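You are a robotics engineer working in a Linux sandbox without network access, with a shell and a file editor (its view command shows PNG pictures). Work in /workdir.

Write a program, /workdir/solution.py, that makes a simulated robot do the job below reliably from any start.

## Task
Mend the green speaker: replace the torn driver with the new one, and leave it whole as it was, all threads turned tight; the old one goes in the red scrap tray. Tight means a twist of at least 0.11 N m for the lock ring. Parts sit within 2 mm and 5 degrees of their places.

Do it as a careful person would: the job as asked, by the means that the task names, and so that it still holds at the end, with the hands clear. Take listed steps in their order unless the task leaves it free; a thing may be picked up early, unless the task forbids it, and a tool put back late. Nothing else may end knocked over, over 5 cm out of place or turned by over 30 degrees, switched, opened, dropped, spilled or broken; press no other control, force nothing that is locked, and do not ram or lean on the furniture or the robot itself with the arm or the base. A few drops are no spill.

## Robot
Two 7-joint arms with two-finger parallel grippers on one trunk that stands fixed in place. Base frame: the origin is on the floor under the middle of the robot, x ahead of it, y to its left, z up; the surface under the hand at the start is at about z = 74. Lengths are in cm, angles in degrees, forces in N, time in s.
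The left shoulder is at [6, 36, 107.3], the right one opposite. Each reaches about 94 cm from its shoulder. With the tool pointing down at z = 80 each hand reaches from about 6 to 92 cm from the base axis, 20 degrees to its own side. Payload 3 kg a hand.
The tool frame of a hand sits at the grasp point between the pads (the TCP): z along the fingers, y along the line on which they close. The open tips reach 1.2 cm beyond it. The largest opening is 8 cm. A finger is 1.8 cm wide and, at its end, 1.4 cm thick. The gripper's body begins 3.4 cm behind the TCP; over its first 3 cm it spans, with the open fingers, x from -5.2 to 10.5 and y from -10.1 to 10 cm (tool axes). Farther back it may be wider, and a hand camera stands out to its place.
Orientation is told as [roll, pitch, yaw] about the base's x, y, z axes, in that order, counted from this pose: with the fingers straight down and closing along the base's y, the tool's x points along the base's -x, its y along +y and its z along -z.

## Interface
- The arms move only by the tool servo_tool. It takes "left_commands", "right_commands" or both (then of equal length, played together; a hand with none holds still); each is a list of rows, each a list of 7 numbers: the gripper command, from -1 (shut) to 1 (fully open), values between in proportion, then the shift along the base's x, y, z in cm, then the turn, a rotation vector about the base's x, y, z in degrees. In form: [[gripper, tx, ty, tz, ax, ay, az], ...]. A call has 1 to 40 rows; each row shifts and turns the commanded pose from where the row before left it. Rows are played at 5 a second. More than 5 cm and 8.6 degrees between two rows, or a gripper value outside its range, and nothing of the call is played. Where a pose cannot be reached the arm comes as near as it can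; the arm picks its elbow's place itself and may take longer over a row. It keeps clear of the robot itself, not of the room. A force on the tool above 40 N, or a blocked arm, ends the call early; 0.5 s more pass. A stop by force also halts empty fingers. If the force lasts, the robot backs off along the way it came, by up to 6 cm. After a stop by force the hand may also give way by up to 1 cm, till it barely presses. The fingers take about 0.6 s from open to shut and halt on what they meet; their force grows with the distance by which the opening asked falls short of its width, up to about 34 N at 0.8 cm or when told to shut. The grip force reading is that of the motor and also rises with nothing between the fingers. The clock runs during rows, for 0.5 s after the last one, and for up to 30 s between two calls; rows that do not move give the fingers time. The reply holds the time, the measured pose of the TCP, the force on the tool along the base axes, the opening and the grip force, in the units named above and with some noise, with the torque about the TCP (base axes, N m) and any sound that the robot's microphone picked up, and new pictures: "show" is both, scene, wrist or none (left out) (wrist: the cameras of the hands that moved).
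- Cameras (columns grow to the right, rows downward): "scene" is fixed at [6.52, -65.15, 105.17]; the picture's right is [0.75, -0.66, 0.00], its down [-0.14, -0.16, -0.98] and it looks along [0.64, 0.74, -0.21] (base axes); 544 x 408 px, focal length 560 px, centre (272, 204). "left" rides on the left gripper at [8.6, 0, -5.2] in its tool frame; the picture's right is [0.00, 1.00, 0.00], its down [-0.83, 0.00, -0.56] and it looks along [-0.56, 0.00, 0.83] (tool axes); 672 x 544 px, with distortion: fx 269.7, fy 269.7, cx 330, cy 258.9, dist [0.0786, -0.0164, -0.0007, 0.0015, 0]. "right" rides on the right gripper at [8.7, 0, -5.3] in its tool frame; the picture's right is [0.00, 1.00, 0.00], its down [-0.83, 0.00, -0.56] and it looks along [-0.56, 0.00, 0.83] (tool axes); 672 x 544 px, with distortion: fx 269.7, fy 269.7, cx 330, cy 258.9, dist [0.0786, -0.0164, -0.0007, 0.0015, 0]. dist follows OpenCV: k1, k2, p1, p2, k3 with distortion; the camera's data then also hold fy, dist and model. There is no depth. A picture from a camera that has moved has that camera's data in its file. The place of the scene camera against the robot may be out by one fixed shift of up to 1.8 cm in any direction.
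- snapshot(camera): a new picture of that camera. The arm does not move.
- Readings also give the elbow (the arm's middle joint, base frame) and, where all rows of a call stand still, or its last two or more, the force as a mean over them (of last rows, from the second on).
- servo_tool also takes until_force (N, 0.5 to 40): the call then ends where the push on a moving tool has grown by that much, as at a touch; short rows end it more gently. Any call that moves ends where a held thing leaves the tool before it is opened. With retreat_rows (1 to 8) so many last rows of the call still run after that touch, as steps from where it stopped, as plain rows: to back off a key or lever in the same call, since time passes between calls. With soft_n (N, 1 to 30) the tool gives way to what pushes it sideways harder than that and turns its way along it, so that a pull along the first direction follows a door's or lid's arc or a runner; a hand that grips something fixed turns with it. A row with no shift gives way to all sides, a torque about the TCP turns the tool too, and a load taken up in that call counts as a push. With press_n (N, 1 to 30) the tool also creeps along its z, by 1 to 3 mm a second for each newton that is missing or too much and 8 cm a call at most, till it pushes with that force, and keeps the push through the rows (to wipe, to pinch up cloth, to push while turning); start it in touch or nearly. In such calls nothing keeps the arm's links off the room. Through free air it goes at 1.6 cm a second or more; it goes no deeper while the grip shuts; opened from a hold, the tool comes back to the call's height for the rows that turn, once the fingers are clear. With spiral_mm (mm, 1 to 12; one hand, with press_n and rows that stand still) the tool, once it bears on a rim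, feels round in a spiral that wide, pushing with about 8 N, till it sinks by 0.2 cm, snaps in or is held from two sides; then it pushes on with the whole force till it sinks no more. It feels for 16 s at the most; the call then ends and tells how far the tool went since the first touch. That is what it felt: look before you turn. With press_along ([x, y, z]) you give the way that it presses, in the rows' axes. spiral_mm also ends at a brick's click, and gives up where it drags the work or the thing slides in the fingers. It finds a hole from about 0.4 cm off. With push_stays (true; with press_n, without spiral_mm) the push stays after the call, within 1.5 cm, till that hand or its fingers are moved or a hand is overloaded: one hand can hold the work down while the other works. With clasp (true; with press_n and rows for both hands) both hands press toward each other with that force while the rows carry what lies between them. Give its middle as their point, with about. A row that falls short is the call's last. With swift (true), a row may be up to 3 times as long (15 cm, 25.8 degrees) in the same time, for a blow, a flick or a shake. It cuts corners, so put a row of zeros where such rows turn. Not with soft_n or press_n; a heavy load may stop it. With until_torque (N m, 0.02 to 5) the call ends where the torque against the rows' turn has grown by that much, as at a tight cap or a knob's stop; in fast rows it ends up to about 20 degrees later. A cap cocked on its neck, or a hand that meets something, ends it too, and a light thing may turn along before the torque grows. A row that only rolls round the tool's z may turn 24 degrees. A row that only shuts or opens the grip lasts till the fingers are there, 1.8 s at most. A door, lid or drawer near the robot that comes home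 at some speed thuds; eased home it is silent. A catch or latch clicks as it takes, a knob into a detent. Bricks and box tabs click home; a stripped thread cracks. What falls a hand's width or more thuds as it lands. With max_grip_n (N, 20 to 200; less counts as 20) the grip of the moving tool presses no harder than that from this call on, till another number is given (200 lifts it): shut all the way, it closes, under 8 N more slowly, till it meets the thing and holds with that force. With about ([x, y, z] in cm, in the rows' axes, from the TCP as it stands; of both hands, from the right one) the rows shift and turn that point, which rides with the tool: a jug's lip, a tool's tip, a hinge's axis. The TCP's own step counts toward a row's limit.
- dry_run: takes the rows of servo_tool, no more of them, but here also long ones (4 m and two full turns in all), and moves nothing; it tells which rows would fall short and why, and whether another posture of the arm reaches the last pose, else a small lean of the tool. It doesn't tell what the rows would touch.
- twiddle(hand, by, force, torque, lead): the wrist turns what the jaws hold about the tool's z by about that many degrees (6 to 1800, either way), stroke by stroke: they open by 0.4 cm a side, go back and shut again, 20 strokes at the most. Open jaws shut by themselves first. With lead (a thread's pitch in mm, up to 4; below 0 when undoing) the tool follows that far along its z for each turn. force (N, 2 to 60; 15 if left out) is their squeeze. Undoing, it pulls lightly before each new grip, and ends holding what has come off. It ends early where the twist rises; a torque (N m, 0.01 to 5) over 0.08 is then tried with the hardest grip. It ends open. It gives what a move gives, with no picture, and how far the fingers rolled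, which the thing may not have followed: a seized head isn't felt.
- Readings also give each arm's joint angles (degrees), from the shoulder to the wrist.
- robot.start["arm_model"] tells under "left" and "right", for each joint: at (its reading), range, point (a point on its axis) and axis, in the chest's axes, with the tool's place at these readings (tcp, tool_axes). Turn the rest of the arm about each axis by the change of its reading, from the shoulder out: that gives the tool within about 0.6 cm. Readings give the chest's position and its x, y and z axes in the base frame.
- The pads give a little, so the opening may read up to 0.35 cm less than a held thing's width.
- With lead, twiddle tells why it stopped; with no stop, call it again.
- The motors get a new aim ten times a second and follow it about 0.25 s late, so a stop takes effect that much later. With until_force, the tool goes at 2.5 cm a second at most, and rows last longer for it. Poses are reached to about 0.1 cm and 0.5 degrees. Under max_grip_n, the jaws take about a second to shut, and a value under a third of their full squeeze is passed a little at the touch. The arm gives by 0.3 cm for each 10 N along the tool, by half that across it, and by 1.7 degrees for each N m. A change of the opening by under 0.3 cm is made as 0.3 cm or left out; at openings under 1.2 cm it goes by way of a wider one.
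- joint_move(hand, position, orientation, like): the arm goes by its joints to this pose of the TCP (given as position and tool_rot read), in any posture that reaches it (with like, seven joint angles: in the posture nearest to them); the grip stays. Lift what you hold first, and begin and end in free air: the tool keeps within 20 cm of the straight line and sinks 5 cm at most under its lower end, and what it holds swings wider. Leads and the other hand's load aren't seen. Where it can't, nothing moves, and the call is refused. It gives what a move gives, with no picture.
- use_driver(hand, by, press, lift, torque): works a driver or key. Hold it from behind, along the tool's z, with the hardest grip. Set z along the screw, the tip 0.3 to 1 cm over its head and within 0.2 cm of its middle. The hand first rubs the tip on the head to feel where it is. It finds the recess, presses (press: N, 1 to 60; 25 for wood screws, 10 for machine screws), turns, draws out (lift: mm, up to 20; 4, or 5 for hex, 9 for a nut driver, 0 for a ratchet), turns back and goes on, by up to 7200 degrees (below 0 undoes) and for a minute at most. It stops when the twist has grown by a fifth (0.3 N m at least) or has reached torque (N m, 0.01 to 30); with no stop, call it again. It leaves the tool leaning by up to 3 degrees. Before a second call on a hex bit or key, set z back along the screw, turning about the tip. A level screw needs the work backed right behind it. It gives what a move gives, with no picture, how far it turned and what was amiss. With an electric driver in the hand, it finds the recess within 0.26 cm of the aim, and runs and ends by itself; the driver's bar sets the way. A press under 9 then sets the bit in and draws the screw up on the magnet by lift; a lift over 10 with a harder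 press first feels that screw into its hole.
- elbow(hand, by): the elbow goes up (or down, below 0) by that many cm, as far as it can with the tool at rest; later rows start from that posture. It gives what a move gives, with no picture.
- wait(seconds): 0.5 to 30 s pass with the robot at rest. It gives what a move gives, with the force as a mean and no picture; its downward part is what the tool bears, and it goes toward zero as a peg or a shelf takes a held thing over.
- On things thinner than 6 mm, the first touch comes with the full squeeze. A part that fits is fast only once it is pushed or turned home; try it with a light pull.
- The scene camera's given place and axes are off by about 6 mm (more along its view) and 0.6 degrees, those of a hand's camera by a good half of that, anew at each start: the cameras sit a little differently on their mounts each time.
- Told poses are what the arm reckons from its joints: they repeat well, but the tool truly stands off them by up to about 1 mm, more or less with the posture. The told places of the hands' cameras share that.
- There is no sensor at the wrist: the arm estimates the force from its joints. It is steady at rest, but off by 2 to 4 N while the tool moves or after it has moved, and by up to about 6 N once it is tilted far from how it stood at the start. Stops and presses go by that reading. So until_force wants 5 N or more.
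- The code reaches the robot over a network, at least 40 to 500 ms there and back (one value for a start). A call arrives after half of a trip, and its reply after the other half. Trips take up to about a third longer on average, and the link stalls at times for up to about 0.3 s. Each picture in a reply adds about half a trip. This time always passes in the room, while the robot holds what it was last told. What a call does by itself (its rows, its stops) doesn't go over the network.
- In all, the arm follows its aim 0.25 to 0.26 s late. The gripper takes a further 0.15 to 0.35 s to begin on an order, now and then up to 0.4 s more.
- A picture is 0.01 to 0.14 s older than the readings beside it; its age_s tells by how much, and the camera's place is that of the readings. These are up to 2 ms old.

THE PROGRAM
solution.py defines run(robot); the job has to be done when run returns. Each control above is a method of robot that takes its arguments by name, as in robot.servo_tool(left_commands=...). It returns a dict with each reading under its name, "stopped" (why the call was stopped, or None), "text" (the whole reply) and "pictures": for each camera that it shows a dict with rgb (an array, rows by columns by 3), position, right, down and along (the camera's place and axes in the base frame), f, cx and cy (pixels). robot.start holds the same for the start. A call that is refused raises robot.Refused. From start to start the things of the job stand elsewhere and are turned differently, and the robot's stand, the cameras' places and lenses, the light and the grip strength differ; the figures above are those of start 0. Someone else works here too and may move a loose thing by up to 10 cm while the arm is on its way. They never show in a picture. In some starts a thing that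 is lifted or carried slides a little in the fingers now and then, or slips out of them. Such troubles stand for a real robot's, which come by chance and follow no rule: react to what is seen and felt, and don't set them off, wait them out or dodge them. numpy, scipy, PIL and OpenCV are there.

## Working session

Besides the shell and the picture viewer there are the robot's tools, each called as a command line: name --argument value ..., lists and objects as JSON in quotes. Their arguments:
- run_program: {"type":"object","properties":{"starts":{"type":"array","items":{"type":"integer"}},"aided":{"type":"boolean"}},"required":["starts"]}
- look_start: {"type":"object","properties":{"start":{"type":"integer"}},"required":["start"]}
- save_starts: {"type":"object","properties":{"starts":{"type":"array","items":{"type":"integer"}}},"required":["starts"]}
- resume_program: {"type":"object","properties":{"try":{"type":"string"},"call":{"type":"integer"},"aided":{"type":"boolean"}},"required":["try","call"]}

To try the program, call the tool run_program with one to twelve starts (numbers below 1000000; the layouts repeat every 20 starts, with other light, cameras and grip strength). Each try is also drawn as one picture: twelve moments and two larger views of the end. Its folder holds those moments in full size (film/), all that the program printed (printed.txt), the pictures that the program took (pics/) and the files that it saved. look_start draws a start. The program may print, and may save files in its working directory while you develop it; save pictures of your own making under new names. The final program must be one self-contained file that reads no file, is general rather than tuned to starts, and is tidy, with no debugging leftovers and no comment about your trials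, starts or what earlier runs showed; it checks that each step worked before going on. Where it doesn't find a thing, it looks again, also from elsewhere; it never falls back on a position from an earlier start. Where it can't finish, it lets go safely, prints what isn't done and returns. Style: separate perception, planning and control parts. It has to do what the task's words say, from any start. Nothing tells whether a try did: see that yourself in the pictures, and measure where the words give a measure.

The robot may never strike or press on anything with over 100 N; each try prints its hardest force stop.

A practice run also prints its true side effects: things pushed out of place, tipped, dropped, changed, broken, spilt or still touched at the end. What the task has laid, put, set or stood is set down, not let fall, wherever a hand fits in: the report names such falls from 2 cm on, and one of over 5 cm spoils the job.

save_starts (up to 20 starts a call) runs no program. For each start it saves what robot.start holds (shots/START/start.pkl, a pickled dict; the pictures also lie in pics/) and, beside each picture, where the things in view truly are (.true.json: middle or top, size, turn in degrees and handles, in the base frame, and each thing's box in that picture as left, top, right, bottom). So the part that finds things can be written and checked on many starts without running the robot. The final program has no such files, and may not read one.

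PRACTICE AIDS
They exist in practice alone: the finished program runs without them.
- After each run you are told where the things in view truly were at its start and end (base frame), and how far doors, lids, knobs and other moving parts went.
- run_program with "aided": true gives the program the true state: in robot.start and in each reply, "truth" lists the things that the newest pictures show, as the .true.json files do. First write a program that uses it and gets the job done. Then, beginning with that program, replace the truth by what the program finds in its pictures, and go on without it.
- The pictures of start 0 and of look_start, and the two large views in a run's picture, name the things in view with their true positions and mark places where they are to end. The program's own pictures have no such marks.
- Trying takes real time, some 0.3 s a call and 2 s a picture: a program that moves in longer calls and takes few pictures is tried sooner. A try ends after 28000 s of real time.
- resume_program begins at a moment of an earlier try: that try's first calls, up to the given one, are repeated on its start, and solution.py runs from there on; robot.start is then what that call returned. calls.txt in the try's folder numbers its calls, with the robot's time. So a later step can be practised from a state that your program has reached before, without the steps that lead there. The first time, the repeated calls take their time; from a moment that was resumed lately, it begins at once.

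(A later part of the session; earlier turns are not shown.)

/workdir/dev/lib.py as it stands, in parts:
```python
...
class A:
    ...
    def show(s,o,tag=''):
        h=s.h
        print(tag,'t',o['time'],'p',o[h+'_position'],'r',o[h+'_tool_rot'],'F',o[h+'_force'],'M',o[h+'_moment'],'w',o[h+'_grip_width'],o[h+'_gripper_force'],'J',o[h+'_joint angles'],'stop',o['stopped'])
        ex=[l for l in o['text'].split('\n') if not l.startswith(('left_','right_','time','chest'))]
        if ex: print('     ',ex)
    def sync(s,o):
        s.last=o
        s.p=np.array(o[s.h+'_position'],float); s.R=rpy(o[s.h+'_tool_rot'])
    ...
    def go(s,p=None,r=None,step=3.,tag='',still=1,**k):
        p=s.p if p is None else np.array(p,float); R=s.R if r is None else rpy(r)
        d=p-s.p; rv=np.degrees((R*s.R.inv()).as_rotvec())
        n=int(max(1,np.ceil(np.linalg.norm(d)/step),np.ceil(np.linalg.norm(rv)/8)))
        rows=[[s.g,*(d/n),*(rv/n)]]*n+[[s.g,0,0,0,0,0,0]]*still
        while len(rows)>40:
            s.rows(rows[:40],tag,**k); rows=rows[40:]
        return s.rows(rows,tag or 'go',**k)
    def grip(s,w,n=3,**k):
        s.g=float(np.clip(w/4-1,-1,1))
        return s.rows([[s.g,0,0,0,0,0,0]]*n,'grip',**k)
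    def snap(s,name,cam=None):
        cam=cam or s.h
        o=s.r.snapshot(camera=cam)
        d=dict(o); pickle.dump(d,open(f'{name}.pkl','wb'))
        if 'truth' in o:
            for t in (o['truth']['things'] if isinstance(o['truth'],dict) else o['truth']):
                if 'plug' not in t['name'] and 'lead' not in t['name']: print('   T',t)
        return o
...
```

run_program --starts '[0]' --aided true

```text
start 0: the program ran to its end; ended at 52 s after 41 calls; force stops 1, the hardest at 58 N; side effects: none; picture: runs/002_start0/film.png
truly, at the start (base frame, cm): new driver middle [56.7, -23.8, 75.3], turned 48.0 degrees; green grille middle [64.5, -8.0, 79.0], turned -90.0 degrees; scrap top [72.5, 9.0, 74.4], turned -90.0 degrees; red plug middle [63.0, 15.6, 74.5], turned -180.0 degrees; red scrap tray middle [72.5, 9.0, 75.5], turned -90.0 degrees; red plug middle [59.0, 16.0, 74.5], turned -180.0 degrees; red plug middle [55.0, 15.2, 74.5], turned -180.0 degrees; red audio lead middle [63.0, 31.0, 74.2]; red audio lead middle [59.0, 31.4, 74.2]; red audio lead middle [55.0, 30.6, 74.2]; leaflet middle [96.9, 3.0, 87.3], turned -100.0 degrees; red plug middle [63.0, 46.4, 74.5], turned 0.0 degrees; red plug middle [59.0, 46.8, 74.5], turned 0.0 degrees; red plug middle [55.0, 46.0, 74.5], turned 0.0 degrees
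truly, at the end (base frame, cm): new driver middle [56.7, -23.8, 75.3], turned 48.0 degrees; orange gasket middle [64.5, -8.0, 79.2], turned -90.0 degrees; lock ring middle [64.5, -8.0, 78.9], turned -90.0 degrees; green grille middle [51.6, -8.0, 75.1], turned -90.0 degrees; torn driver middle [64.5, -8.0, 77.9], turned -90.0 degrees; scrap top [72.5, 9.0, 74.4], turned -90.0 degrees; red scrap tray middle [72.5, 9.0, 75.5], turned -90.0 degrees; red plug middle [63.0, 15.6, 74.5], turned -180.0 degrees; red plug middle [59.0, 16.0, 74.5], turned -180.0 degrees; leaflet middle [96.9, 3.0, 87.3], turned -100.0 degrees; red plug middle [55.0, 15.2, 74.5], turned -180.0 degrees; red audio lead middle [63.0, 31.0, 74.2]; red audio lead middle [59.0, 31.4, 74.2]; red audio lead middle [55.0, 30.6, 74.2]; red plug middle [63.0, 46.4, 74.5], turned 0.0 degrees; red plug middle [59.0, 46.8, 74.5], turned 0.0 degrees
{'name': 'leaflet', 'centre': [96.9, 3.0, 87.3], 'size': [42.0, 19.3, 26.5], 'yaw': -100.0, 'tilt': 0, 'foot_top_z': [74.0, 100.5]}
go t 51.7 p [69.49, -8.05, 87.96] r [0.1, 25.0, 0.0] F [-0.9, 0.6, -1.9] M [0.1, 0.08, 0.02] w 8.02 0.0 J [11.5, 57.5, 17.4, 57.3, -4.6, 89.7, 25.0] stop None
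      ["right joints allow a turn about the tool's z of: [100.0, -250.0]", 'stops so far: 1, the hardest at 58 N']
   T {'name': 'new driver', 'centre': [56.7, -23.8, 75.3], 'size': [3.8, 3.8, 2.6], 'yaw': 48.0, 'tilt': 0, 'foot_top_z': [74.0, 76.6]}
   T {'name': 'orange gasket', 'centre': [64.5, -8.0, 79.2], 'size': [3.8, 3.8, 0.4], 'yaw': -90.0, 'tilt': 0, 'foot_top_z': [79.0, 79.4]}
   T {'name': 'lock ring', 'centre': [64.5, -8.0, 78.9], 'size': [4.6, 4.6, 1.6], 'yaw': -90.0, 'tilt': 0, 'foot_top_z': [78.1, 79.7]}
   T {'name': 'green grille', 'centre': [51.6, -8.0, 75.1], 'size': [6.6, 5.6, 2.3], 'yaw': -90.0, 'tilt': 0, 'foot_top_z': [74.0, 76.3]}
   T {'name': 'torn driver', 'centre': [64.5, -8.0, 77.9], 'size': [3.8, 3.8, 2.6], 'yaw': -90.0, 'tilt': 0, 'foot_top_z': [76.6, 79.2]}
   T {'name': 'scrap', 'top': [72.5, 9.0, 74.4], 'size': [12.4, 9.4], 'yaw': -90.0}
   T {'name': 'red scrap tray', 'centre': [72.5, 9.0, 75.5], 'size': [13.0, 10.0, 3.0], 'yaw': -90.0, 'tilt': 0, 'foot_top_z': [74.0, 77.0]}
   T {'name': 'leaflet', 'centre': [96.9, 3.0, 87.3], 'size': [42.0, 19.3, 26.5], 'yaw': -100.0, 'tilt': 0, 'foot_top_z': [74.0, 100.5]}
   T {'name': 'new driver', 'centre': [56.7, -23.8, 75.3], 'size': [3.8, 3.8, 2.6], 'yaw': 48.0, 'tilt': 0, 'foot_top_z': [74.0, 76.6]}
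   T {'name': 'orange gasket', 'centre': [64.5, -8.0, 79.2], 'size': [3.8, 3.8, 0.4], 'yaw': -90.0, 'tilt': 0, 'foot_top_z': [79.0, 79.4]}
   T {'name': 'lock ring', 'centre': [64.5, -8.0, 78.9], 'size': [4.6, 4.6, 1.6], 'yaw': -90.0, 'tilt': 0, 'foot_top_z': [78.1, 79.7]}
   T {'name': 'green grille', 'centre': [51.6, -8.0, 75.1], 'size': [6.6, 5.6, 2.3], 'yaw': -90.0, 'tilt': 0, 'foot_top_z': [74.0, 76.3]}
   T {'name': 'torn driver', 'centre': [64.5, -8.0, 77.9], 'size': [3.8, 3.8, 2.6], 'yaw': -90.0, 'tilt': 0, 'foot_top_z': [76.6, 79.2]}
   T {'name': 'scrap', 'top': [72.5, 9.0, 74.4], 'size': [12.4, 9.4], 'yaw': -90.0}
   T {'name': 'red scrap tray', 'centre': [72.5, 9.0, 75.5], 'size': [13.0, 10.0, 3.0], 'yaw': -90.0, 'tilt': 0, 'foot_top_z': [74.0, 77.0]}
   T {'name': 'leaflet', 'centre': [96.9, 3.0, 87.3], 'size': [42.0, 19.3, 26.5], 'yaw': -100.0, 'tilt': 0, 'foot_top_z': [74.0, 100.5]}
```

```bash
cd /workdir; ls runs/002_start0 runs/002_start0/pics; grep -v '   T ' runs/002_start0/printed.txt | cut -c1-260; cat runs/002_start0/calls.txt | cut -c1-150 | head -20
```

```text
runs/002_start0:
calls.txt
d80.pkl
d92.pkl
film
film.png
g79.pkl
g79s.pkl
g83.pkl
g88.pkl
g92.pkl
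gdown.pkl
gdown2.pkl
gup.pkl
gup2.pkl
leaf.pkl
pics
printed.txt
r84.pkl
r88.pkl
r90.pkl
sc.pkl
sc2.pkl
solution.py

runs/002_start0/pics:
000_left.json
000_left.png
000_right.json
000_right.png
000_scene.json
000_scene.png
002_right.json
002_right.png
005_right.json
005_right.png
007_right.json
007_right.png
009_right.json
009_right.png
012_right.json
012_right.png
017_right.json
017_right.png
019_right.json
019_right.png
022_right.json
022_right.png
030_right.json
030_right.png
032_right.json
032_right.png
034_scene.json
034_scene.png
038_right.json
038_right.png
041_right.json
041_right.png
044_right.json
044_right.png
046_right.json
046_right.png
048_right.json
048_right.png
049_scene.json
049_scene.png
[{'name': 'new driver', 'centre': [56.7, -23.8, 75.3], 'size': [3.8, 3.8, 2.6], 'yaw': 48.0, 'tilt': 0, 'foot_top_z': [74.0, 76.6]}, {'name': 'green grille', 'centre': [64.5, -8.0, 79.0], 'size': [6.6, 5.6, 2.3], 'yaw': -90.0, 'tilt': 0, 'foot_top_z': [77.8, 8
go t 3.3 p [68.15, -2.25, 100.2] r [2.8, -20.7, 3.2] F [2.3, 0.5, -3.0] M [0.06, 0.05, -0.22] w 8.02 0.0 J [15.8, 23.3, 14.5, 104.1, -20.8, 34.7, 39.7] stop stopped in row 14 (left hand): the force on the tool passed its limit at 58 N (the readings are from af
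      ["right joints allow a turn about the tool's z of: [110.0, -270.0]", 'stops so far: 1, the hardest at 58 N', 'stopped in row 14 (left hand): the force on the tool passed its limit at 58 N (the readings are from after the stop) (hand on the other arm); th
go t 5.4 p [64.45, -8.42, 92.02] r [-1.5, 0.6, -1.0] F [0.2, -1.0, -1.5] M [-0.02, 0.21, -0.04] w 8.02 0.1 J [11.2, 28.0, 15.9, 103.4, -10.9, 51.2, 33.3] stop None
      ["right joints allow a turn about the tool's z of: [90.0, -270.0]", 'stops so far: 1, the hardest at 58 N']
go t 7.2 p [68.57, -7.99, 87.98] r [-0.2, 20.0, -0.1] F [-0.2, 0.2, -1.1] M [-0.01, 0.05, -0.02] w 8.02 0.1 J [11.0, 50.1, 16.7, 70.5, -4.9, 79.3, 25.8] stop None
      ["right joints allow a turn about the tool's z of: [100.0, -250.0]", 'stops so far: 1, the hardest at 58 N']
go t 9.8 p [56.59, -23.8, 91.99] r [0.1, -0.1, 0.1] F [0.0, -0.7, -2.1] M [0.12, 0.14, -0.11] w 8.02 0.1 J [-1.8, 8.5, 15.3, 132.9, -3.4, 38.9, 15.9] stop None
      ["right joints allow a turn about the tool's z of: [100.0, -230.0]", 'stops so far: 1, the hardest at 58 N']
go t 11.8 p [56.72, -23.81, 79.97] r [0.1, 0.0, 0.1] F [-0.5, 0.6, -1.8] M [-0.06, -0.09, -0.03] w 8.02 0.0 J [1.4, 24.9, 10.8, 132.1, -11.1, 23.8, 21.3] stop None
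      ["right joints allow a turn about the tool's z of: [150.0, -260.0]", 'stops so far: 1, the hardest at 58 N']
go t 14.1 p [56.75, -23.77, 92.04] r [0.1, 0.0, 0.1] F [-1.6, 0.6, -0.5] M [-0.18, 0.01, -0.2] w 8.02 0.1 J [-1.4, 8.7, 14.9, 132.5, -3.4, 39.1, 15.9] stop None
      ["right joints allow a turn about the tool's z of: [100.0, -230.0]", 'stops so far: 1, the hardest at 58 N']
go t 16.2 p [64.51, -8.04, 91.95] r [-0.2, 0.2, 0.0] F [0.6, -1.0, 0.2] M [0.29, -0.02, -0.15] w 8.02 0.1 J [9.4, 28.3, 17.9, 103.7, -11.1, 49.9, 32.5] stop None
      ["right joints allow a turn about the tool's z of: [100.0, -270.0]", 'stops so far: 1, the hardest at 58 N']
go t 17.7 p [64.54, -7.99, 83.06] r [-0.2, -0.3, -0.1] F [0.3, 0.4, -1.7] M [0.23, -0.03, 0.01] w 8.02 0.0 J [11.6, 37.0, 15.0, 104.3, -14.4, 40.3, 34.8] stop None
      ["right joints allow a turn about the tool's z of: [120.0, -270.0]", 'stops so far: 1, the hardest at 58 N']
go t 20.3 p [64.45, -7.99, 79.43] r [0.2, 0.1, -0.1] F [0.3, 0.1, -0.5] M [0.19, 0.09, 0.0] w 8.02 0.1 J [12.2, 41.2, 14.1, 103.3, -15.0, 37.3, 35.0] stop None
      ["right joints allow a turn about the tool's z of: [120.0, -270.0]", 'stops so far: 1, the hardest at 58 N']
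grip t 22.7 p [64.46, -7.99, 79.43] r [0.2, 0.1, -0.1] F [0.2, 0.3, -0.5] M [0.17, 0.08, 0.01] w 6.57 33.3 J [12.2, 41.2, 14.1, 103.3, -15.0, 37.3, 35.0] stop None
      ["right joints allow a turn about the tool's z of: [120.0, -270.0]", 'stops so far: 1, the hardest at 58 N']
pull t 24.4 p [64.46, -7.99, 79.43] r [0.2, 0.1, -0.1] F [2.9, 1.5, -6.8] M [0.2, 0.04, 0.01] w 6.57 34.2 J [12.2, 41.2, 14.1, 103.4, -15.0, 37.3, 35.0] stop None
      ["right joints allow a turn about the tool's z of: [120.0, -270.0]", 'stops so far: 1, the hardest at 58 N']
pull t 25.7 p [64.47, -8.0, 80.02] r [0.2, 0.1, -0.1] F [-0.5, 0.0, -2.5] M [0.0, -0.04, -0.22] w 6.57 33.9 J [12.0, 40.5, 14.3, 103.6, -14.8, 37.8, 34.8] stop None
      ["right joints allow a turn about the tool's z of: [120.0, -270.0]", 'heard: pop', 'stops so far: 1, the hardest at 58 N']
pull t 27.0 p [64.46, -8.0, 80.31] r [0.2, 0.1, -0.1] F [-0.8, 1.0, -3.2] M [-0.02, 0.03, -0.13] w 6.57 34.2 J [12.0, 40.1, 14.4, 103.6, -14.7, 38.0, 34.8] stop None
      ["right joints allow a turn about the tool's z of: [120.0, -270.0]", 'stops so far: 1, the hardest at 58 N']
pull t 28.3 p [64.49, -7.99, 80.59] r [0.2, 0.1, -0.1] F [-1.4, 0.8, -2.6] M [-0.06, 0.0, -0.07] w 6.57 34.0 J [11.9, 39.8, 14.4, 103.7, -14.6, 38.3, 34.7] stop None
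      ["right joints allow a turn about the tool's z of: [120.0, -270.0]", 'stops so far: 1, the hardest at 58 N']
pull t 29.7 p [64.47, -8.0, 80.9] r [0.2, 0.1, -0.1] F [1.3, 0.4, -2.1] M [-0.14, 0.32, 0.1] w 6.57 34.0 J [11.9, 39.5, 14.5, 103.8, -14.5, 38.5, 34.7] stop None
      ["right joints allow a turn about the tool's z of: [120.0, -270.0]", 'stops so far: 1, the hardest at 58 N']
pull t 31.0 p [64.46, -7.99, 81.19] r [0.2, 0.1, -0.1] F [-1.4, 0.9, -0.6] M [-0.1, 0.1, -0.06] w 6.61 33.7 J [11.8, 39.1, 14.6, 103.9, -14.4, 38.8, 34.6] stop None
      ["right joints allow a turn about the tool's z of: [120.0, -270.0]", 'stops so far: 1, the hardest at 58 N']
go t 33.2 p [64.49, -7.99, 85.98] r [0.2, 0.1, -0.1] F [-0.6, -0.9, -1.2] M [0.28, -0.08, -0.11] w 6.61 34.1 J [10.9, 33.9, 15.9, 104.5, -12.6, 43.3, 33.5] stop None
      ["right joints allow a turn about the tool's z of: [120.0, -270.0]", 'stops so far: 1, the hardest at 58 N']
go t 36.1 p [51.46, -8.05, 86.01] r [0.2, 0.1, -0.1] F [-0.3, 1.1, -1.6] M [-0.06, -0.1, 0.07] w 6.61 34.3 J [12.3, 18.4, 18.6, 130.7, -10.5, 32.2, 39.0] stop None
      ["right joints allow a turn about the tool's z of: [90.0, -280.0]", 'stops so far: 1, the hardest at 58 N']
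go t 41.6 p [51.5, -8.01, 75.62] r [0.2, 0.0, -0.1] F [-2.2, -0.5, -0.1] M [0.17, -0.16, -0.12] w 6.61 34.2 J [16.4, 33.3, 12.8, 127.4, -19.3, 21.0, 45.3] stop stopped in row 24 (right hand): the force on the tool changed by as much as was asked; the commanded
      ["right joints allow a turn about the tool's z of: [130.0, -280.0]", 'stops so far: 1, the hardest at 58 N', "stopped in row 24 (right hand): the force on the tool changed by as much as was asked; the commanded pose now lies on the row's line, as far alo
grip t 43.8 p [51.51, -8.02, 75.62] r [0.2, 0.1, -0.1] F [-2.2, -0.4, -0.2] M [0.15, -0.16, -0.12] w 8.02 0.1 J [16.3, 33.3, 12.9, 127.3, -19.3, 21.1, 45.2] stop None
      ["right joints allow a turn about the tool's z of: [130.0, -280.0]", 'stops so far: 1, the hardest at 58 N']
go t 45.7 p [51.49, -8.01, 90.03] r [0.2, 0.0, -0.1] F [-0.5, 0.8, -1.8] M [0.02, -0.04, -0.08] w 8.02 0.1 J [10.1, 13.3, 21.2, 130.4, -7.6, 37.2, 37.0] stop None
      ["right joints allow a turn about the tool's z of: [90.0, -280.0]", 'stops so far: 1, the hardest at 58 N']
go t 48.0 p [64.52, -8.04, 89.94] r [0.2, 0.1, -0.1] F [-0.8, -0.4, -0.4] M [-0.03, -0.06, -0.11] w 8.02 0.0 J [10.1, 30.0, 16.9, 104.3, -11.1, 47.3, 32.5] stop None
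      ["right joints allow a turn about the tool's z of: [120.0, -270.0]", 'stops so far: 1, the hardest at 58 N']
go t 49.6 p [64.51, -7.96, 83.99] r [0.2, 0.1, -0.1] F [0.7, 0.3, -0.3] M [0.13, 0.08, -0.02] w 8.02 0.1 J [11.5, 36.0, 15.1, 104.3, -13.1, 41.3, 33.8] stop None
      ["right joints allow a turn about the tool's z of: [120.0, -270.0]", 'stops so far: 1, the hardest at 58 N']
go t 51.7 p [69.49, -8.05, 87.96] r [0.1, 25.0, 0.0] F [-0.9, 0.6, -1.9] M [0.1, 0.08, 0.02] w 8.02 0.0 J [11.5, 57.5, 17.4, 57.3, -4.6, 89.7, 25.0] stop None
      ["right joints allow a turn about the tool's z of: [100.0, -250.0]", 'stops so far: 1, the hardest at 58 N']
1 3.3 s servo_tool
2 3.5 s snapshot
3 5.4 s servo_tool
4 5.6 s snapshot
5 7.2 s servo_tool
6 7.4 s snapshot
7 9.8 s servo_tool
8 10.0 s snapshot
9 11.8 s servo_tool
10 12.0 s snapshot
11 14.1 s servo_tool
12 16.2 s servo_tool
13 17.7 s servo_tool
14 17.9 s snapshot
15 20.3 s servo_tool
16 20.5 s snapshot
17 22.7 s servo_tool
18 22.9 s snapshot
19 24.4 s servo_tool
20 25.7 s servo_tool
```

View /workdir/runs/002_start0/film.png

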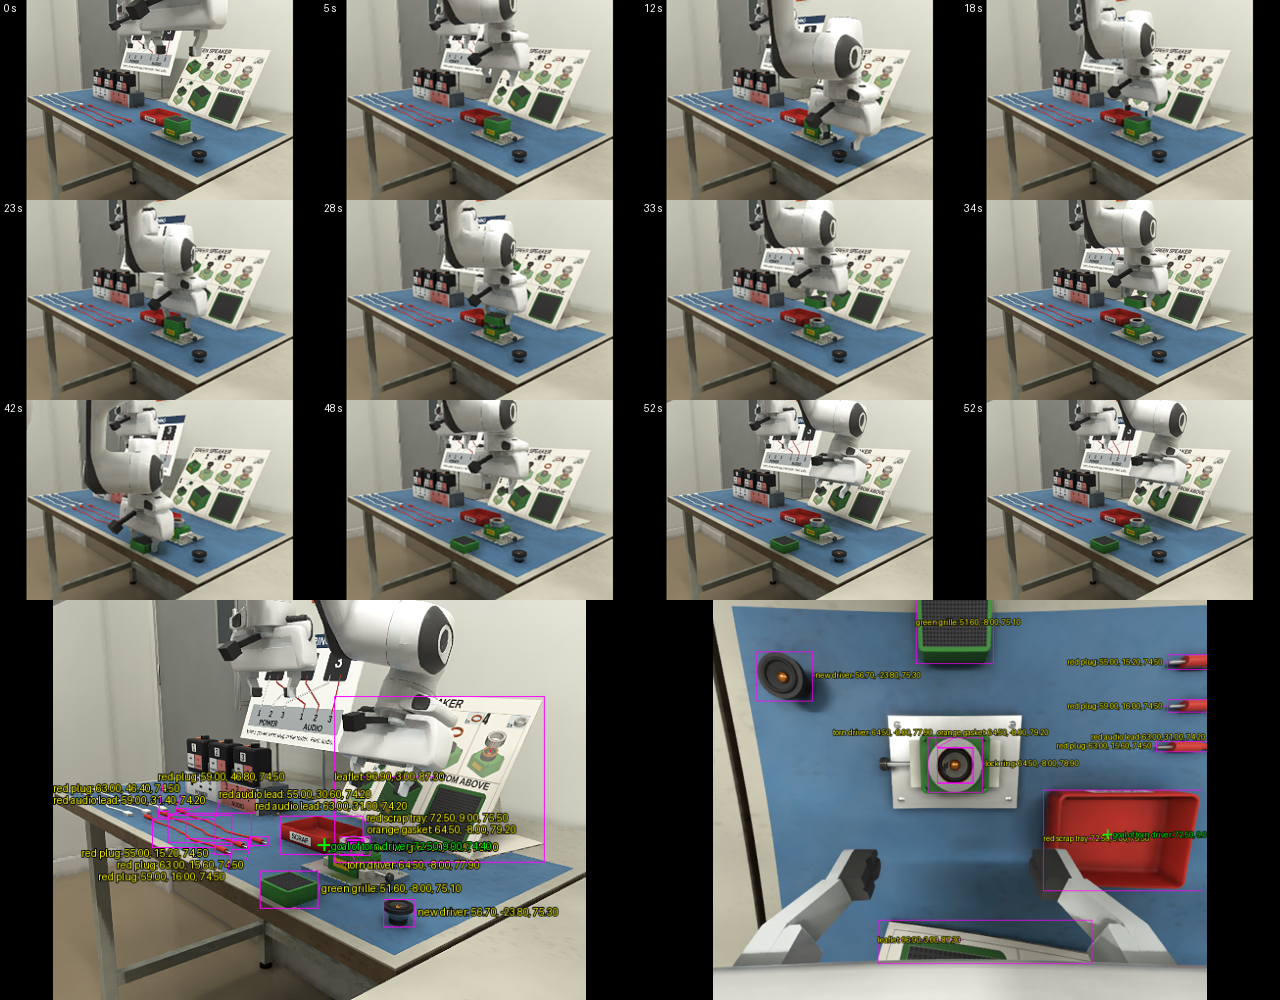

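```bash
cd /workdir; cat > dev/mont.py <<'EOF'
import sys,pickle,cv2,numpy as np
def load(p):
    if p.endswith('.png'): return cv2.imread(p)
    o=pickle.load(open(p,'rb')); pic=list(o['pictures'].values())[0]
    return np.ascontiguousarray(pic['rgb'][...,::-1])
if __name__=='__main__':
    # out cols scale crop files...
    out,cols,sc,crop=sys.argv[1],int(sys.argv[2]),float(sys.argv[3]),sys.argv[4]
    ims=[]
    for p in sys.argv[5:]:
        im=load(p)
        if crop!='-':
            x0,y0,x1,y1=map(int,crop.split(',')); im=im[y0:y1,x0:x1]
        im=cv2.resize(im,None,fx=sc,fy=sc,interpolation=cv2.INTER_CUBIC if sc>1 else cv2.INTER_AREA)
        cv2.putText(im,'/'.join(p.split('/')[-2:])[:-4],(5,18),0,0.55,(0,255,255),1)
        ims.append(im)
    H=max(i.shape[0] for i in ims); W=max(i.shape[1] for i in ims)
    ims=[np.pad(i,((0,H-i.shape[0]),(0,W-i.shape[1]),(0,0))) for i in ims]
    while len(ims)%cols: ims.append(ims[0]*0)
    cv2.imwrite(out,np.vstack([np.hstack(ims[i:i+cols]) for i in range(0,len(ims),cols)]))
EOF
R=runs/002_start0; python3 dev/mont.py view/a.png 3 1 - $R/{leaf,g92,g88,d92,d80,g83,g79s,gup2,gdown}.pkl;  python3 dev/mont.py view/b.png 2 3 180,130,480,420 $R/{r90,r84,r88,d80}.pkl
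```

```text
(no output)
```

View /workdir/view/a.png

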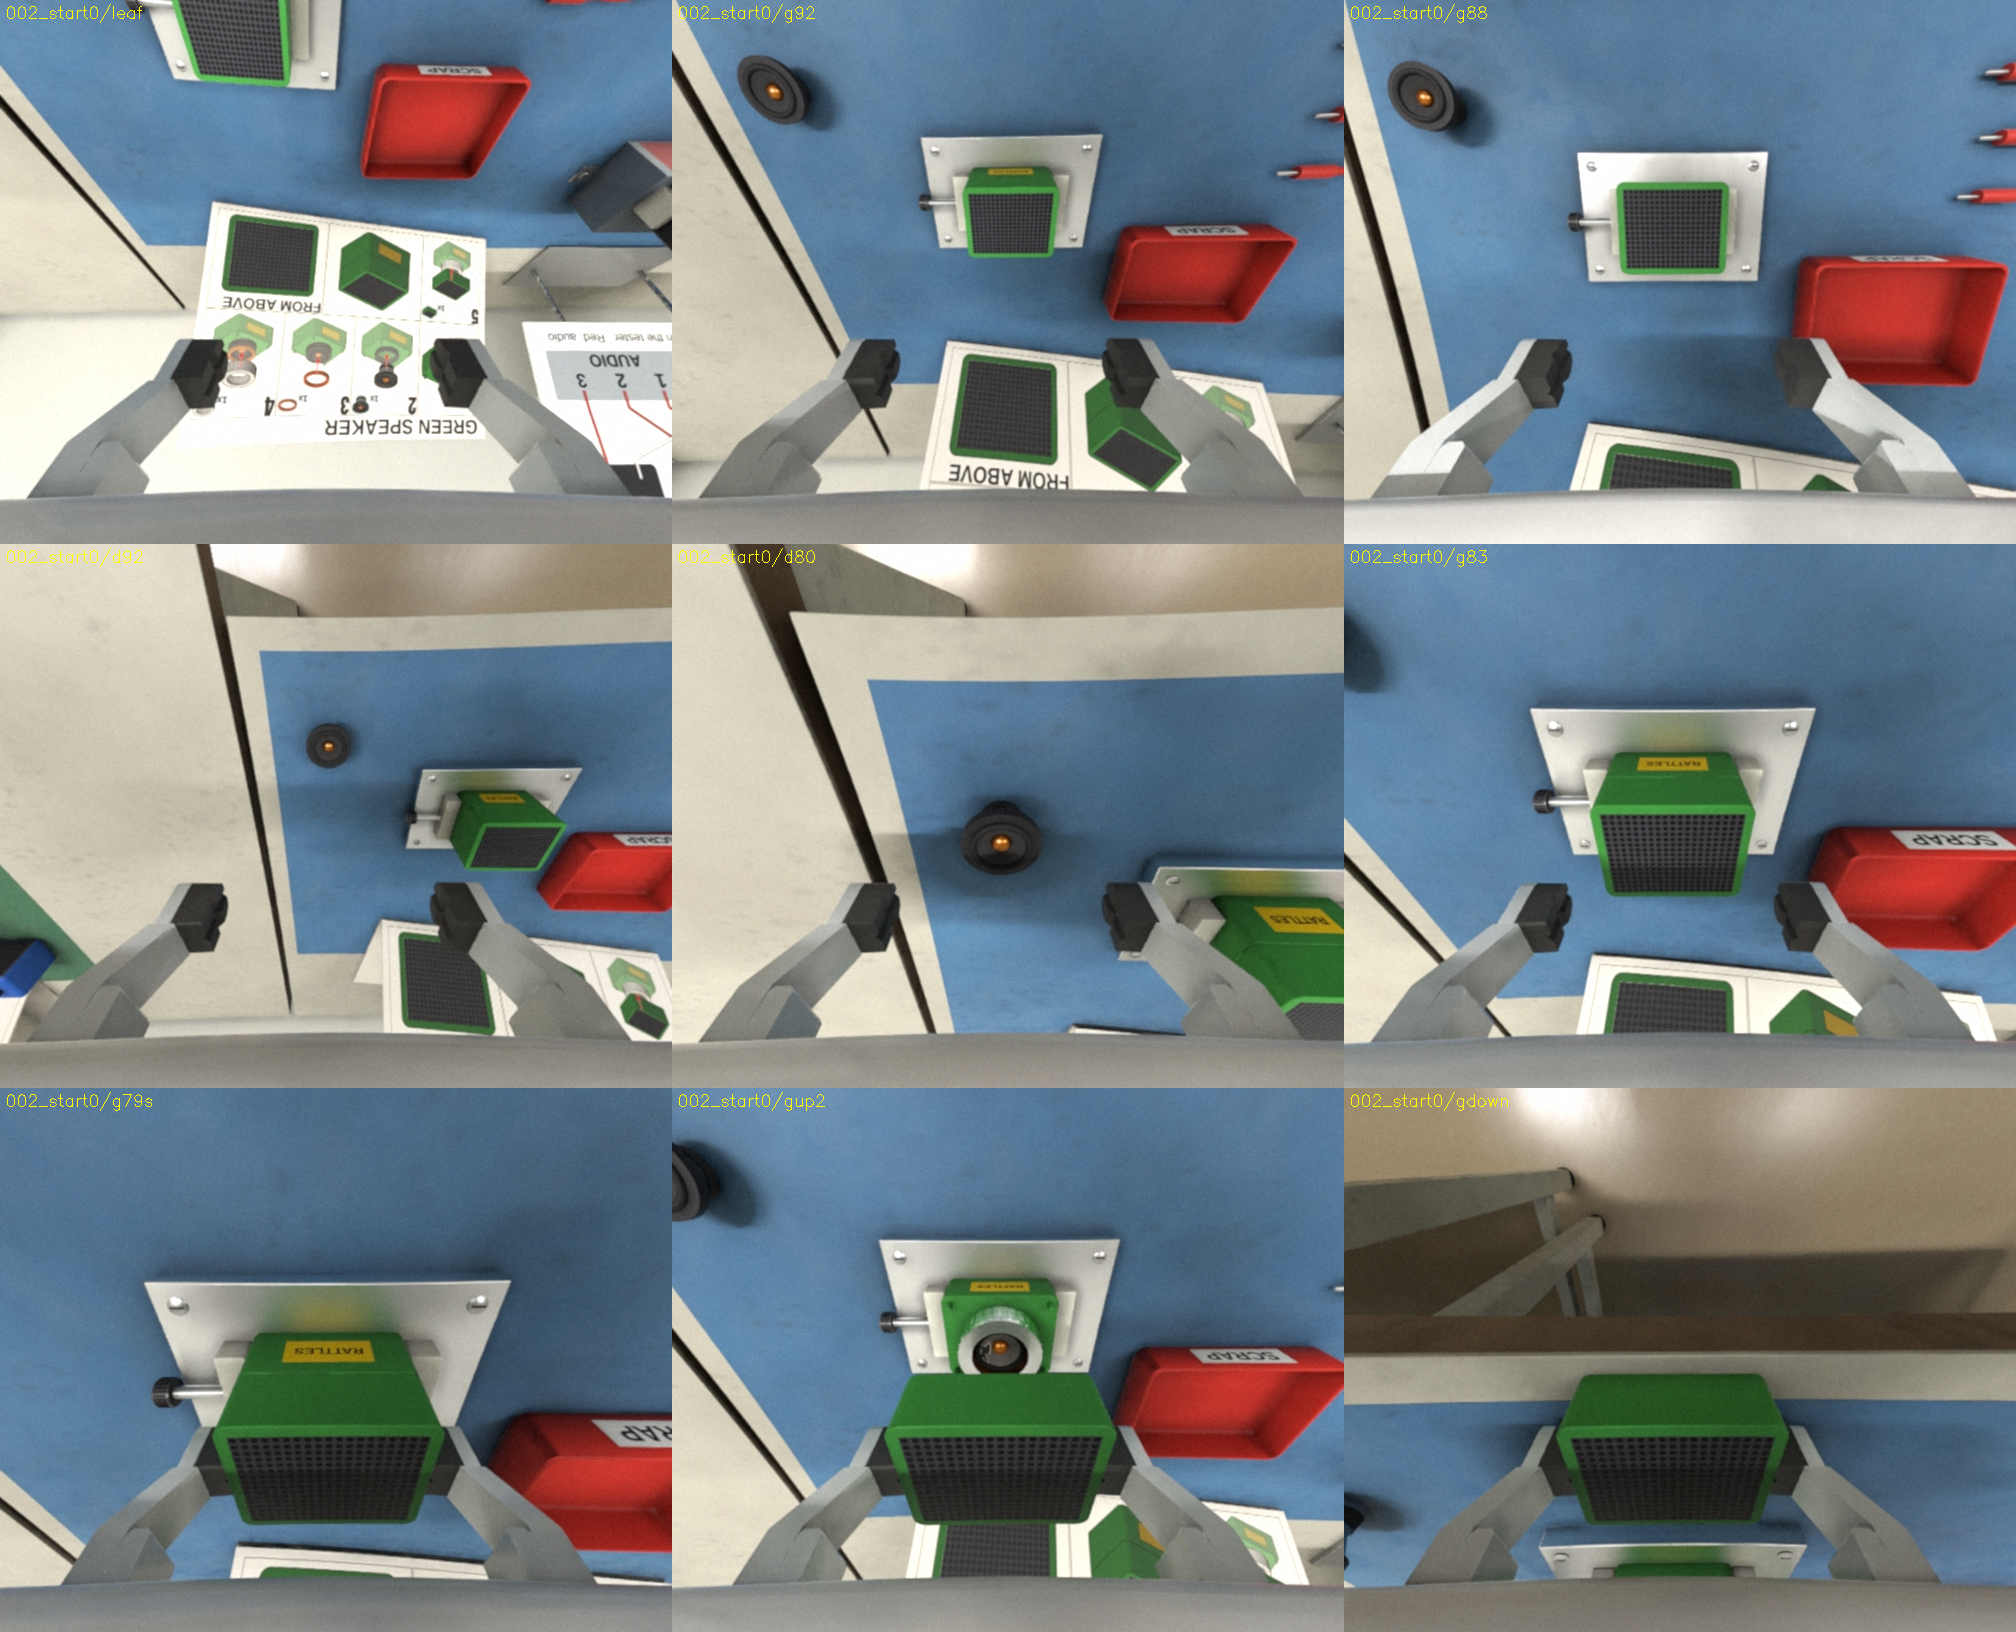

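View /workdir/view/b.png

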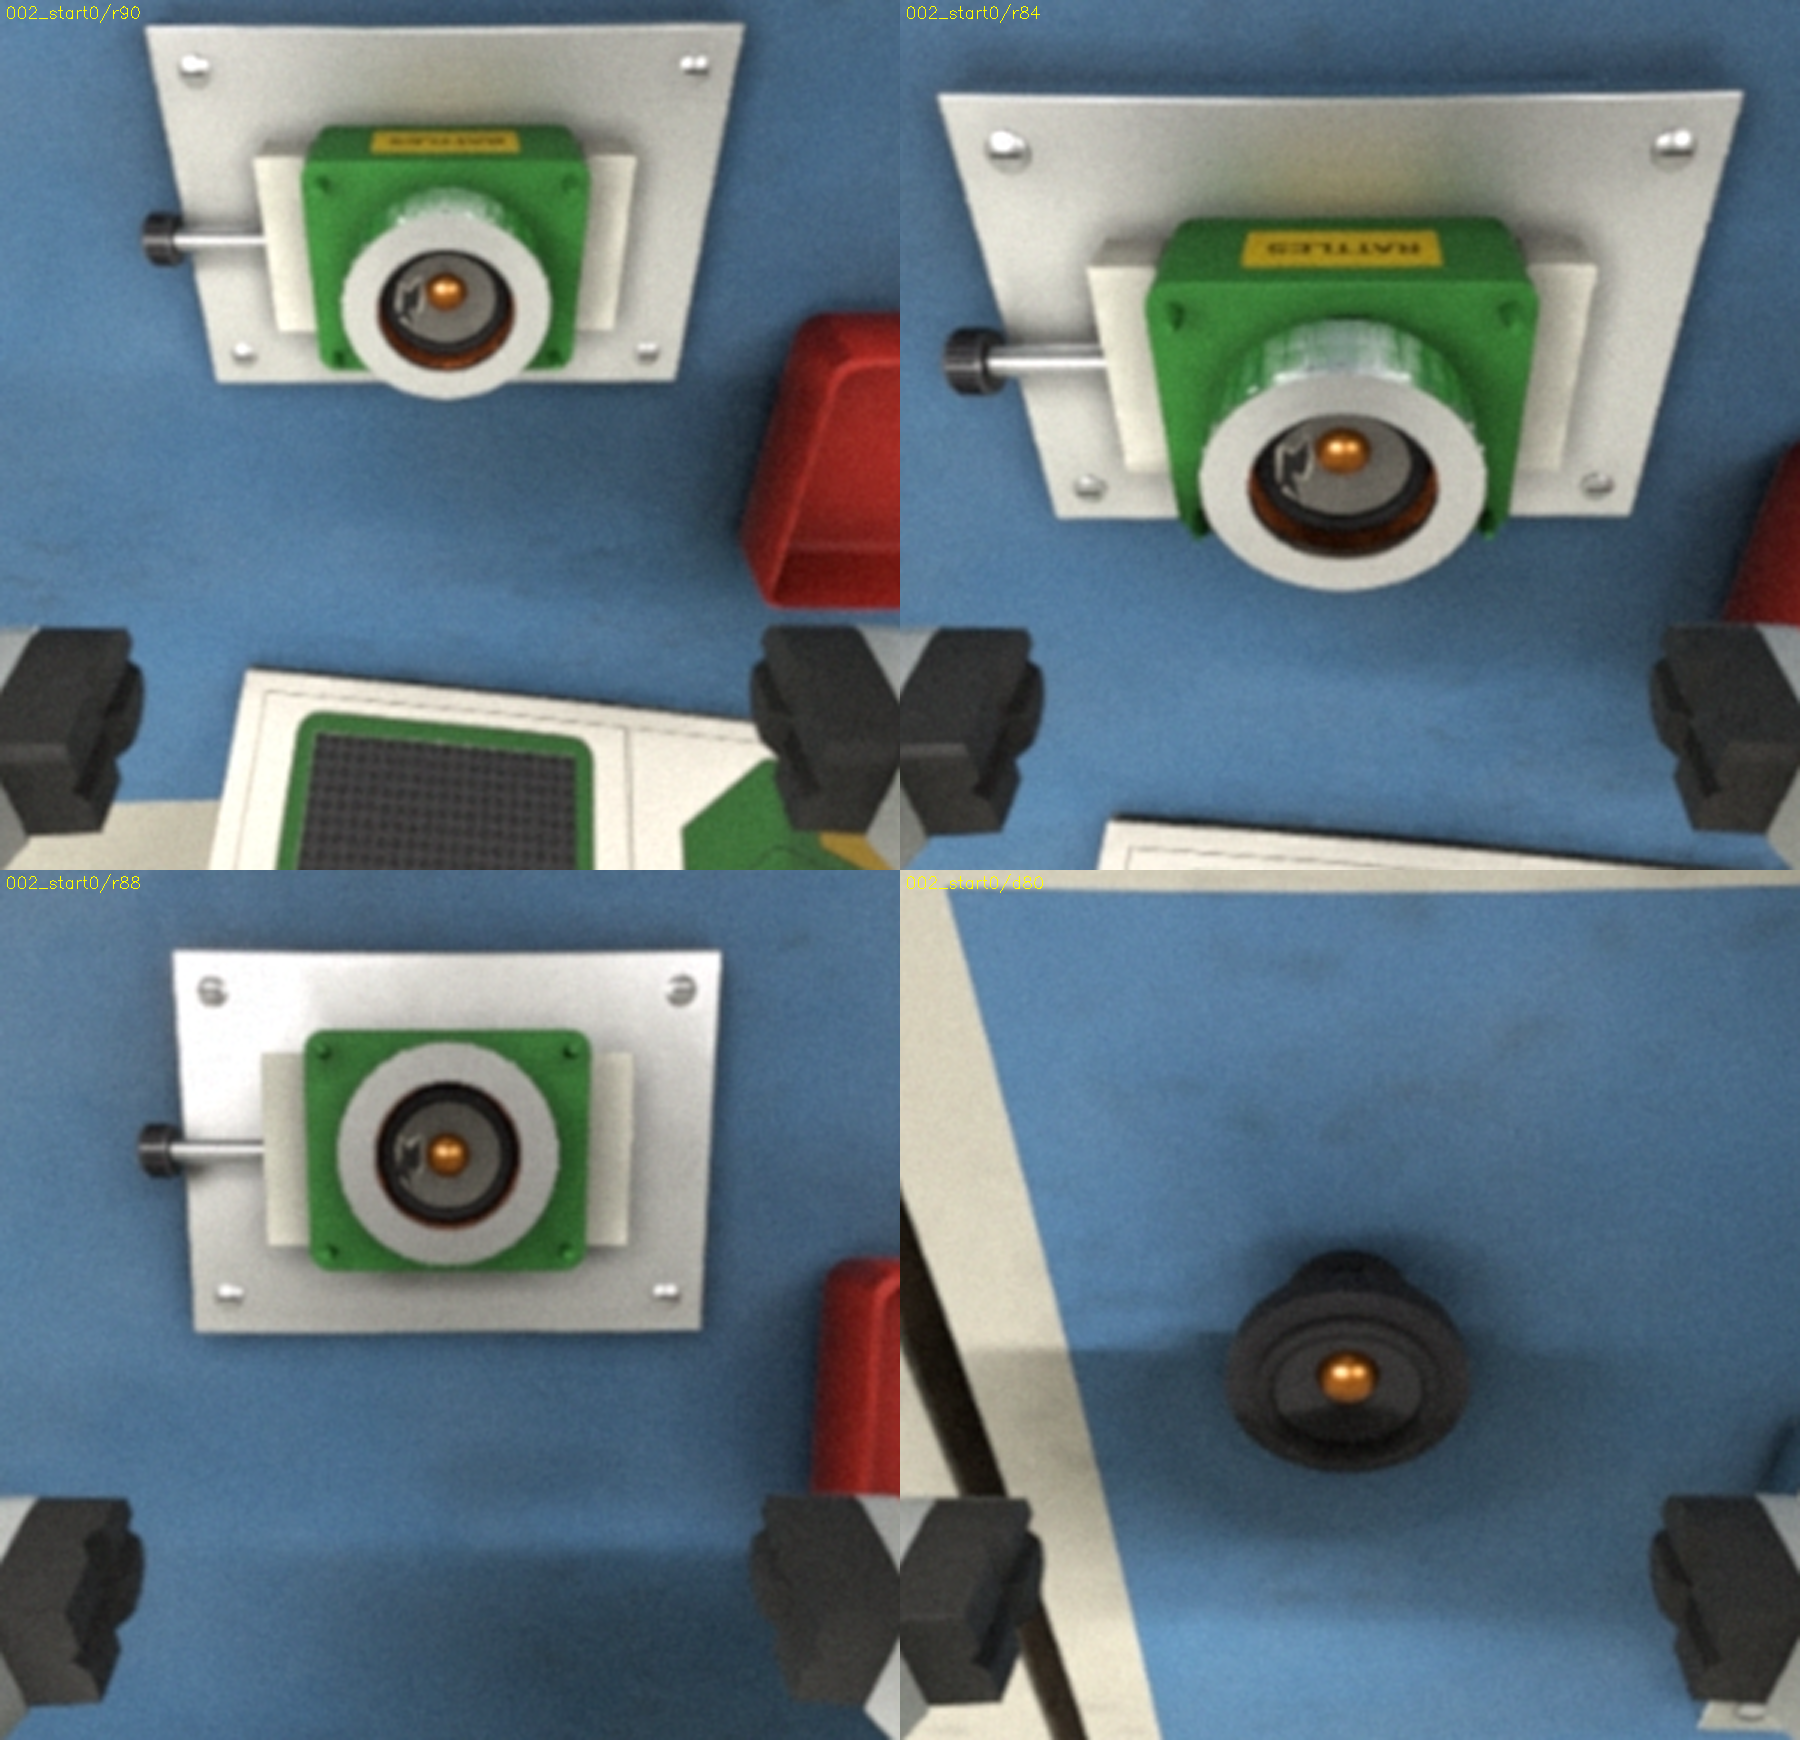

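```bash
cd /workdir; cat > dev/e2.py <<'EOF'
def run(robot):
    a=A(robot,'right')
    g=np.array([64.5,-8,79])
    a.go([g[0],g[1],84],[0,0,0])
    a.go([g[0],g[1],79.5],[0,0,0],step=1,until_force=8); a.snap('r79')
    a.grip(5.6)
    for i in range(8):
        o=robot.twiddle(hand='right',by=-360 if i else -90,force=20,lead=-2); a.sync(o); a.show(o,'tw')
        a.snap(f'tw{i}')
        if 'come off' in o['text'] or o['right_gripper_force']>5: break
    a.snap('sc','scene')
EOF
cat dev/lib.py dev/e2.py > solution.py
```

```text
(no output)
```

resume_program --try "002_start0" --call 41 --aided true

```text
start 0: the program ran to its end; ended at 130 s after 11 calls; force stops 1, the hardest at 58 N; side effects: mend ring is still touched; picture: runs/003_start0/film.png
truly, at the start (base frame, cm): new driver middle [56.7, -23.8, 75.3], turned 48.0 degrees; green grille middle [64.5, -8.0, 79.0], turned -90.0 degrees; scrap top [72.5, 9.0, 74.4], turned -90.0 degrees; red plug middle [63.0, 15.6, 74.5], turned -180.0 degrees; red scrap tray middle [72.5, 9.0, 75.5], turned -90.0 degrees; red plug middle [59.0, 16.0, 74.5], turned -180.0 degrees; red plug middle [55.0, 15.2, 74.5], turned -180.0 degrees; red audio lead middle [63.0, 31.0, 74.2]; red audio lead middle [59.0, 31.4, 74.2]; red audio lead middle [55.0, 30.6, 74.2]; leaflet middle [96.9, 3.0, 87.3], turned -100.0 degrees; red plug middle [63.0, 46.4, 74.5], turned 0.0 degrees; red plug middle [59.0, 46.8, 74.5], turned 0.0 degrees; red plug middle [55.0, 46.0, 74.5], turned 0.0 degrees
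truly, at the end (base frame, cm): new driver middle [56.7, -23.8, 75.3], turned 48.0 degrees; orange gasket middle [64.5, -8.0, 79.2], turned -90.0 degrees; lock ring middle [64.5, -8.0, 79.9], turned -21.0 degrees; green grille middle [51.6, -8.0, 75.1], turned -90.0 degrees; torn driver middle [64.5, -8.0, 77.9], turned -90.0 degrees; scrap top [72.5, 9.0, 74.4], turned -90.0 degrees; red scrap tray middle [72.5, 9.0, 75.5], turned -90.0 degrees; red plug middle [63.0, 15.6, 74.5], turned -180.0 degrees; red plug middle [59.0, 16.0, 74.5], turned -180.0 degrees; red plug middle [55.0, 15.2, 74.5], turned -180.0 degrees; red audio lead middle [63.0, 31.0, 74.2]; red audio lead middle [59.0, 31.4, 74.2]; red audio lead middle [55.0, 30.6, 74.2]; leaflet middle [96.9, 3.0, 87.3], turned -100.0 degrees; red plug middle [63.0, 46.4, 74.5], turned 0.0 degrees; red plug middle [59.0, 46.8, 74.5], turned 0.0 degrees
aw': -100.0, 'tilt': 0, 'foot_top_z': [74.0, 100.5]}
tw t 129.0 p [64.44, -8.0, 80.58] r [0.0, -0.1, -109.6] F [0.4, 1.2, -1.3] M [-0.26, 0.1, -0.23] w 4.56 19.2 J [-15.5, 52.1, 46.3, 101.0, -48.9, 49.3, -196.4] stop it has come off its thread and is still held
      ['stops so far: 1, the hardest at 58 N', 'fingers rolled: -340.0', 'strokes: 3', 'stopped: it has come off its thread and is still held']
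   T {'name': 'new driver', 'centre': [56.7, -23.8, 75.3], 'size': [3.8, 3.8, 2.6], 'yaw': 48.0, 'tilt': 0, 'foot_top_z': [74.0, 76.6]}
   T {'name': 'orange gasket', 'centre': [64.5, -8.0, 79.2], 'size': [3.8, 3.8, 0.4], 'yaw': -90.0, 'tilt': 0, 'foot_top_z': [79.0, 79.4]}
   T {'name': 'lock ring', 'centre': [64.5, -8.0, 79.9], 'size': [4.6, 4.6, 1.6], 'yaw': -21.0, 'tilt': 1, 'foot_top_z': [79.0, 80.7]}
   T {'name': 'green grille', 'centre': [51.6, -8.0, 75.1], 'size': [6.6, 5.6, 2.3], 'yaw': -90.0, 'tilt': 0, 'foot_top_z': [74.0, 76.3]}
   T {'name': 'torn driver', 'centre': [64.5, -8.0, 77.9], 'size': [3.8, 3.8, 2.6], 'yaw': -90.0, 'tilt': 0, 'foot_top_z': [76.6, 79.2]}
   T {'name': 'scrap', 'top': [72.5, 9.0, 74.4], 'size': [12.4, 9.4], 'yaw': -90.0}
   T {'name': 'red scrap tray', 'centre': [72.5, 9.0, 75.5], 'size': [13.0, 10.0, 3.0], 'yaw': -90.0, 'tilt': 0, 'foot_top_z': [74.0, 77.0]}
   T {'name': 'leaflet', 'centre': [96.9, 3.0, 87.3], 'size': [42.0, 19.3, 26.5], 'yaw': -100.0, 'tilt': 0, 'foot_top_z': [74.0, 100.5]}
   T {'name': 'new driver', 'centre': [56.7, -23.8, 75.3], 'size': [3.8, 3.8, 2.6], 'yaw': 48.0, 'tilt': 0, 'foot_top_z': [74.0, 76.6]}
   T {'name': 'orange gasket', 'centre': [64.5, -8.0, 79.2], 'size': [3.8, 3.8, 0.4], 'yaw': -90.0, 'tilt': 0, 'foot_top_z': [79.0, 79.4]}
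   T {'name': 'lock ring', 'centre': [64.5, -8.0, 79.9], 'size': [4.6, 4.6, 1.6], 'yaw': -21.0, 'tilt': 1, 'foot_top_z': [79.0, 80.7]}
   T {'name': 'green grille', 'centre': [51.6, -8.0, 75.1], 'size': [6.6, 5.6, 2.3], 'yaw': -90.0, 'tilt': 0, 'foot_top_z': [74.0, 76.3]}
   T {'name': 'torn driver', 'centre': [64.5, -8.0, 77.9], 'size': [3.8, 3.8, 2.6], 'yaw': -90.0, 'tilt': 0, 'foot_top_z': [76.6, 79.2]}
   T {'name': 'scrap', 'top': [72.5, 9.0, 74.4], 'size': [12.4, 9.4], 'yaw': -90.0}
   T {'name': 'red scrap tray', 'centre': [72.5, 9.0, 75.5], 'size': [13.0, 10.0, 3.0], 'yaw': -90.0, 'tilt': 0, 'foot_top_z': [74.0, 77.0]}
   T {'name': 'leaflet', 'centre': [96.9, 3.0, 87.3], 'size': [42.0, 19.3, 26.5], 'yaw': -100.0, 'tilt': 0, 'foot_top_z': [74.0, 100.5]}
```

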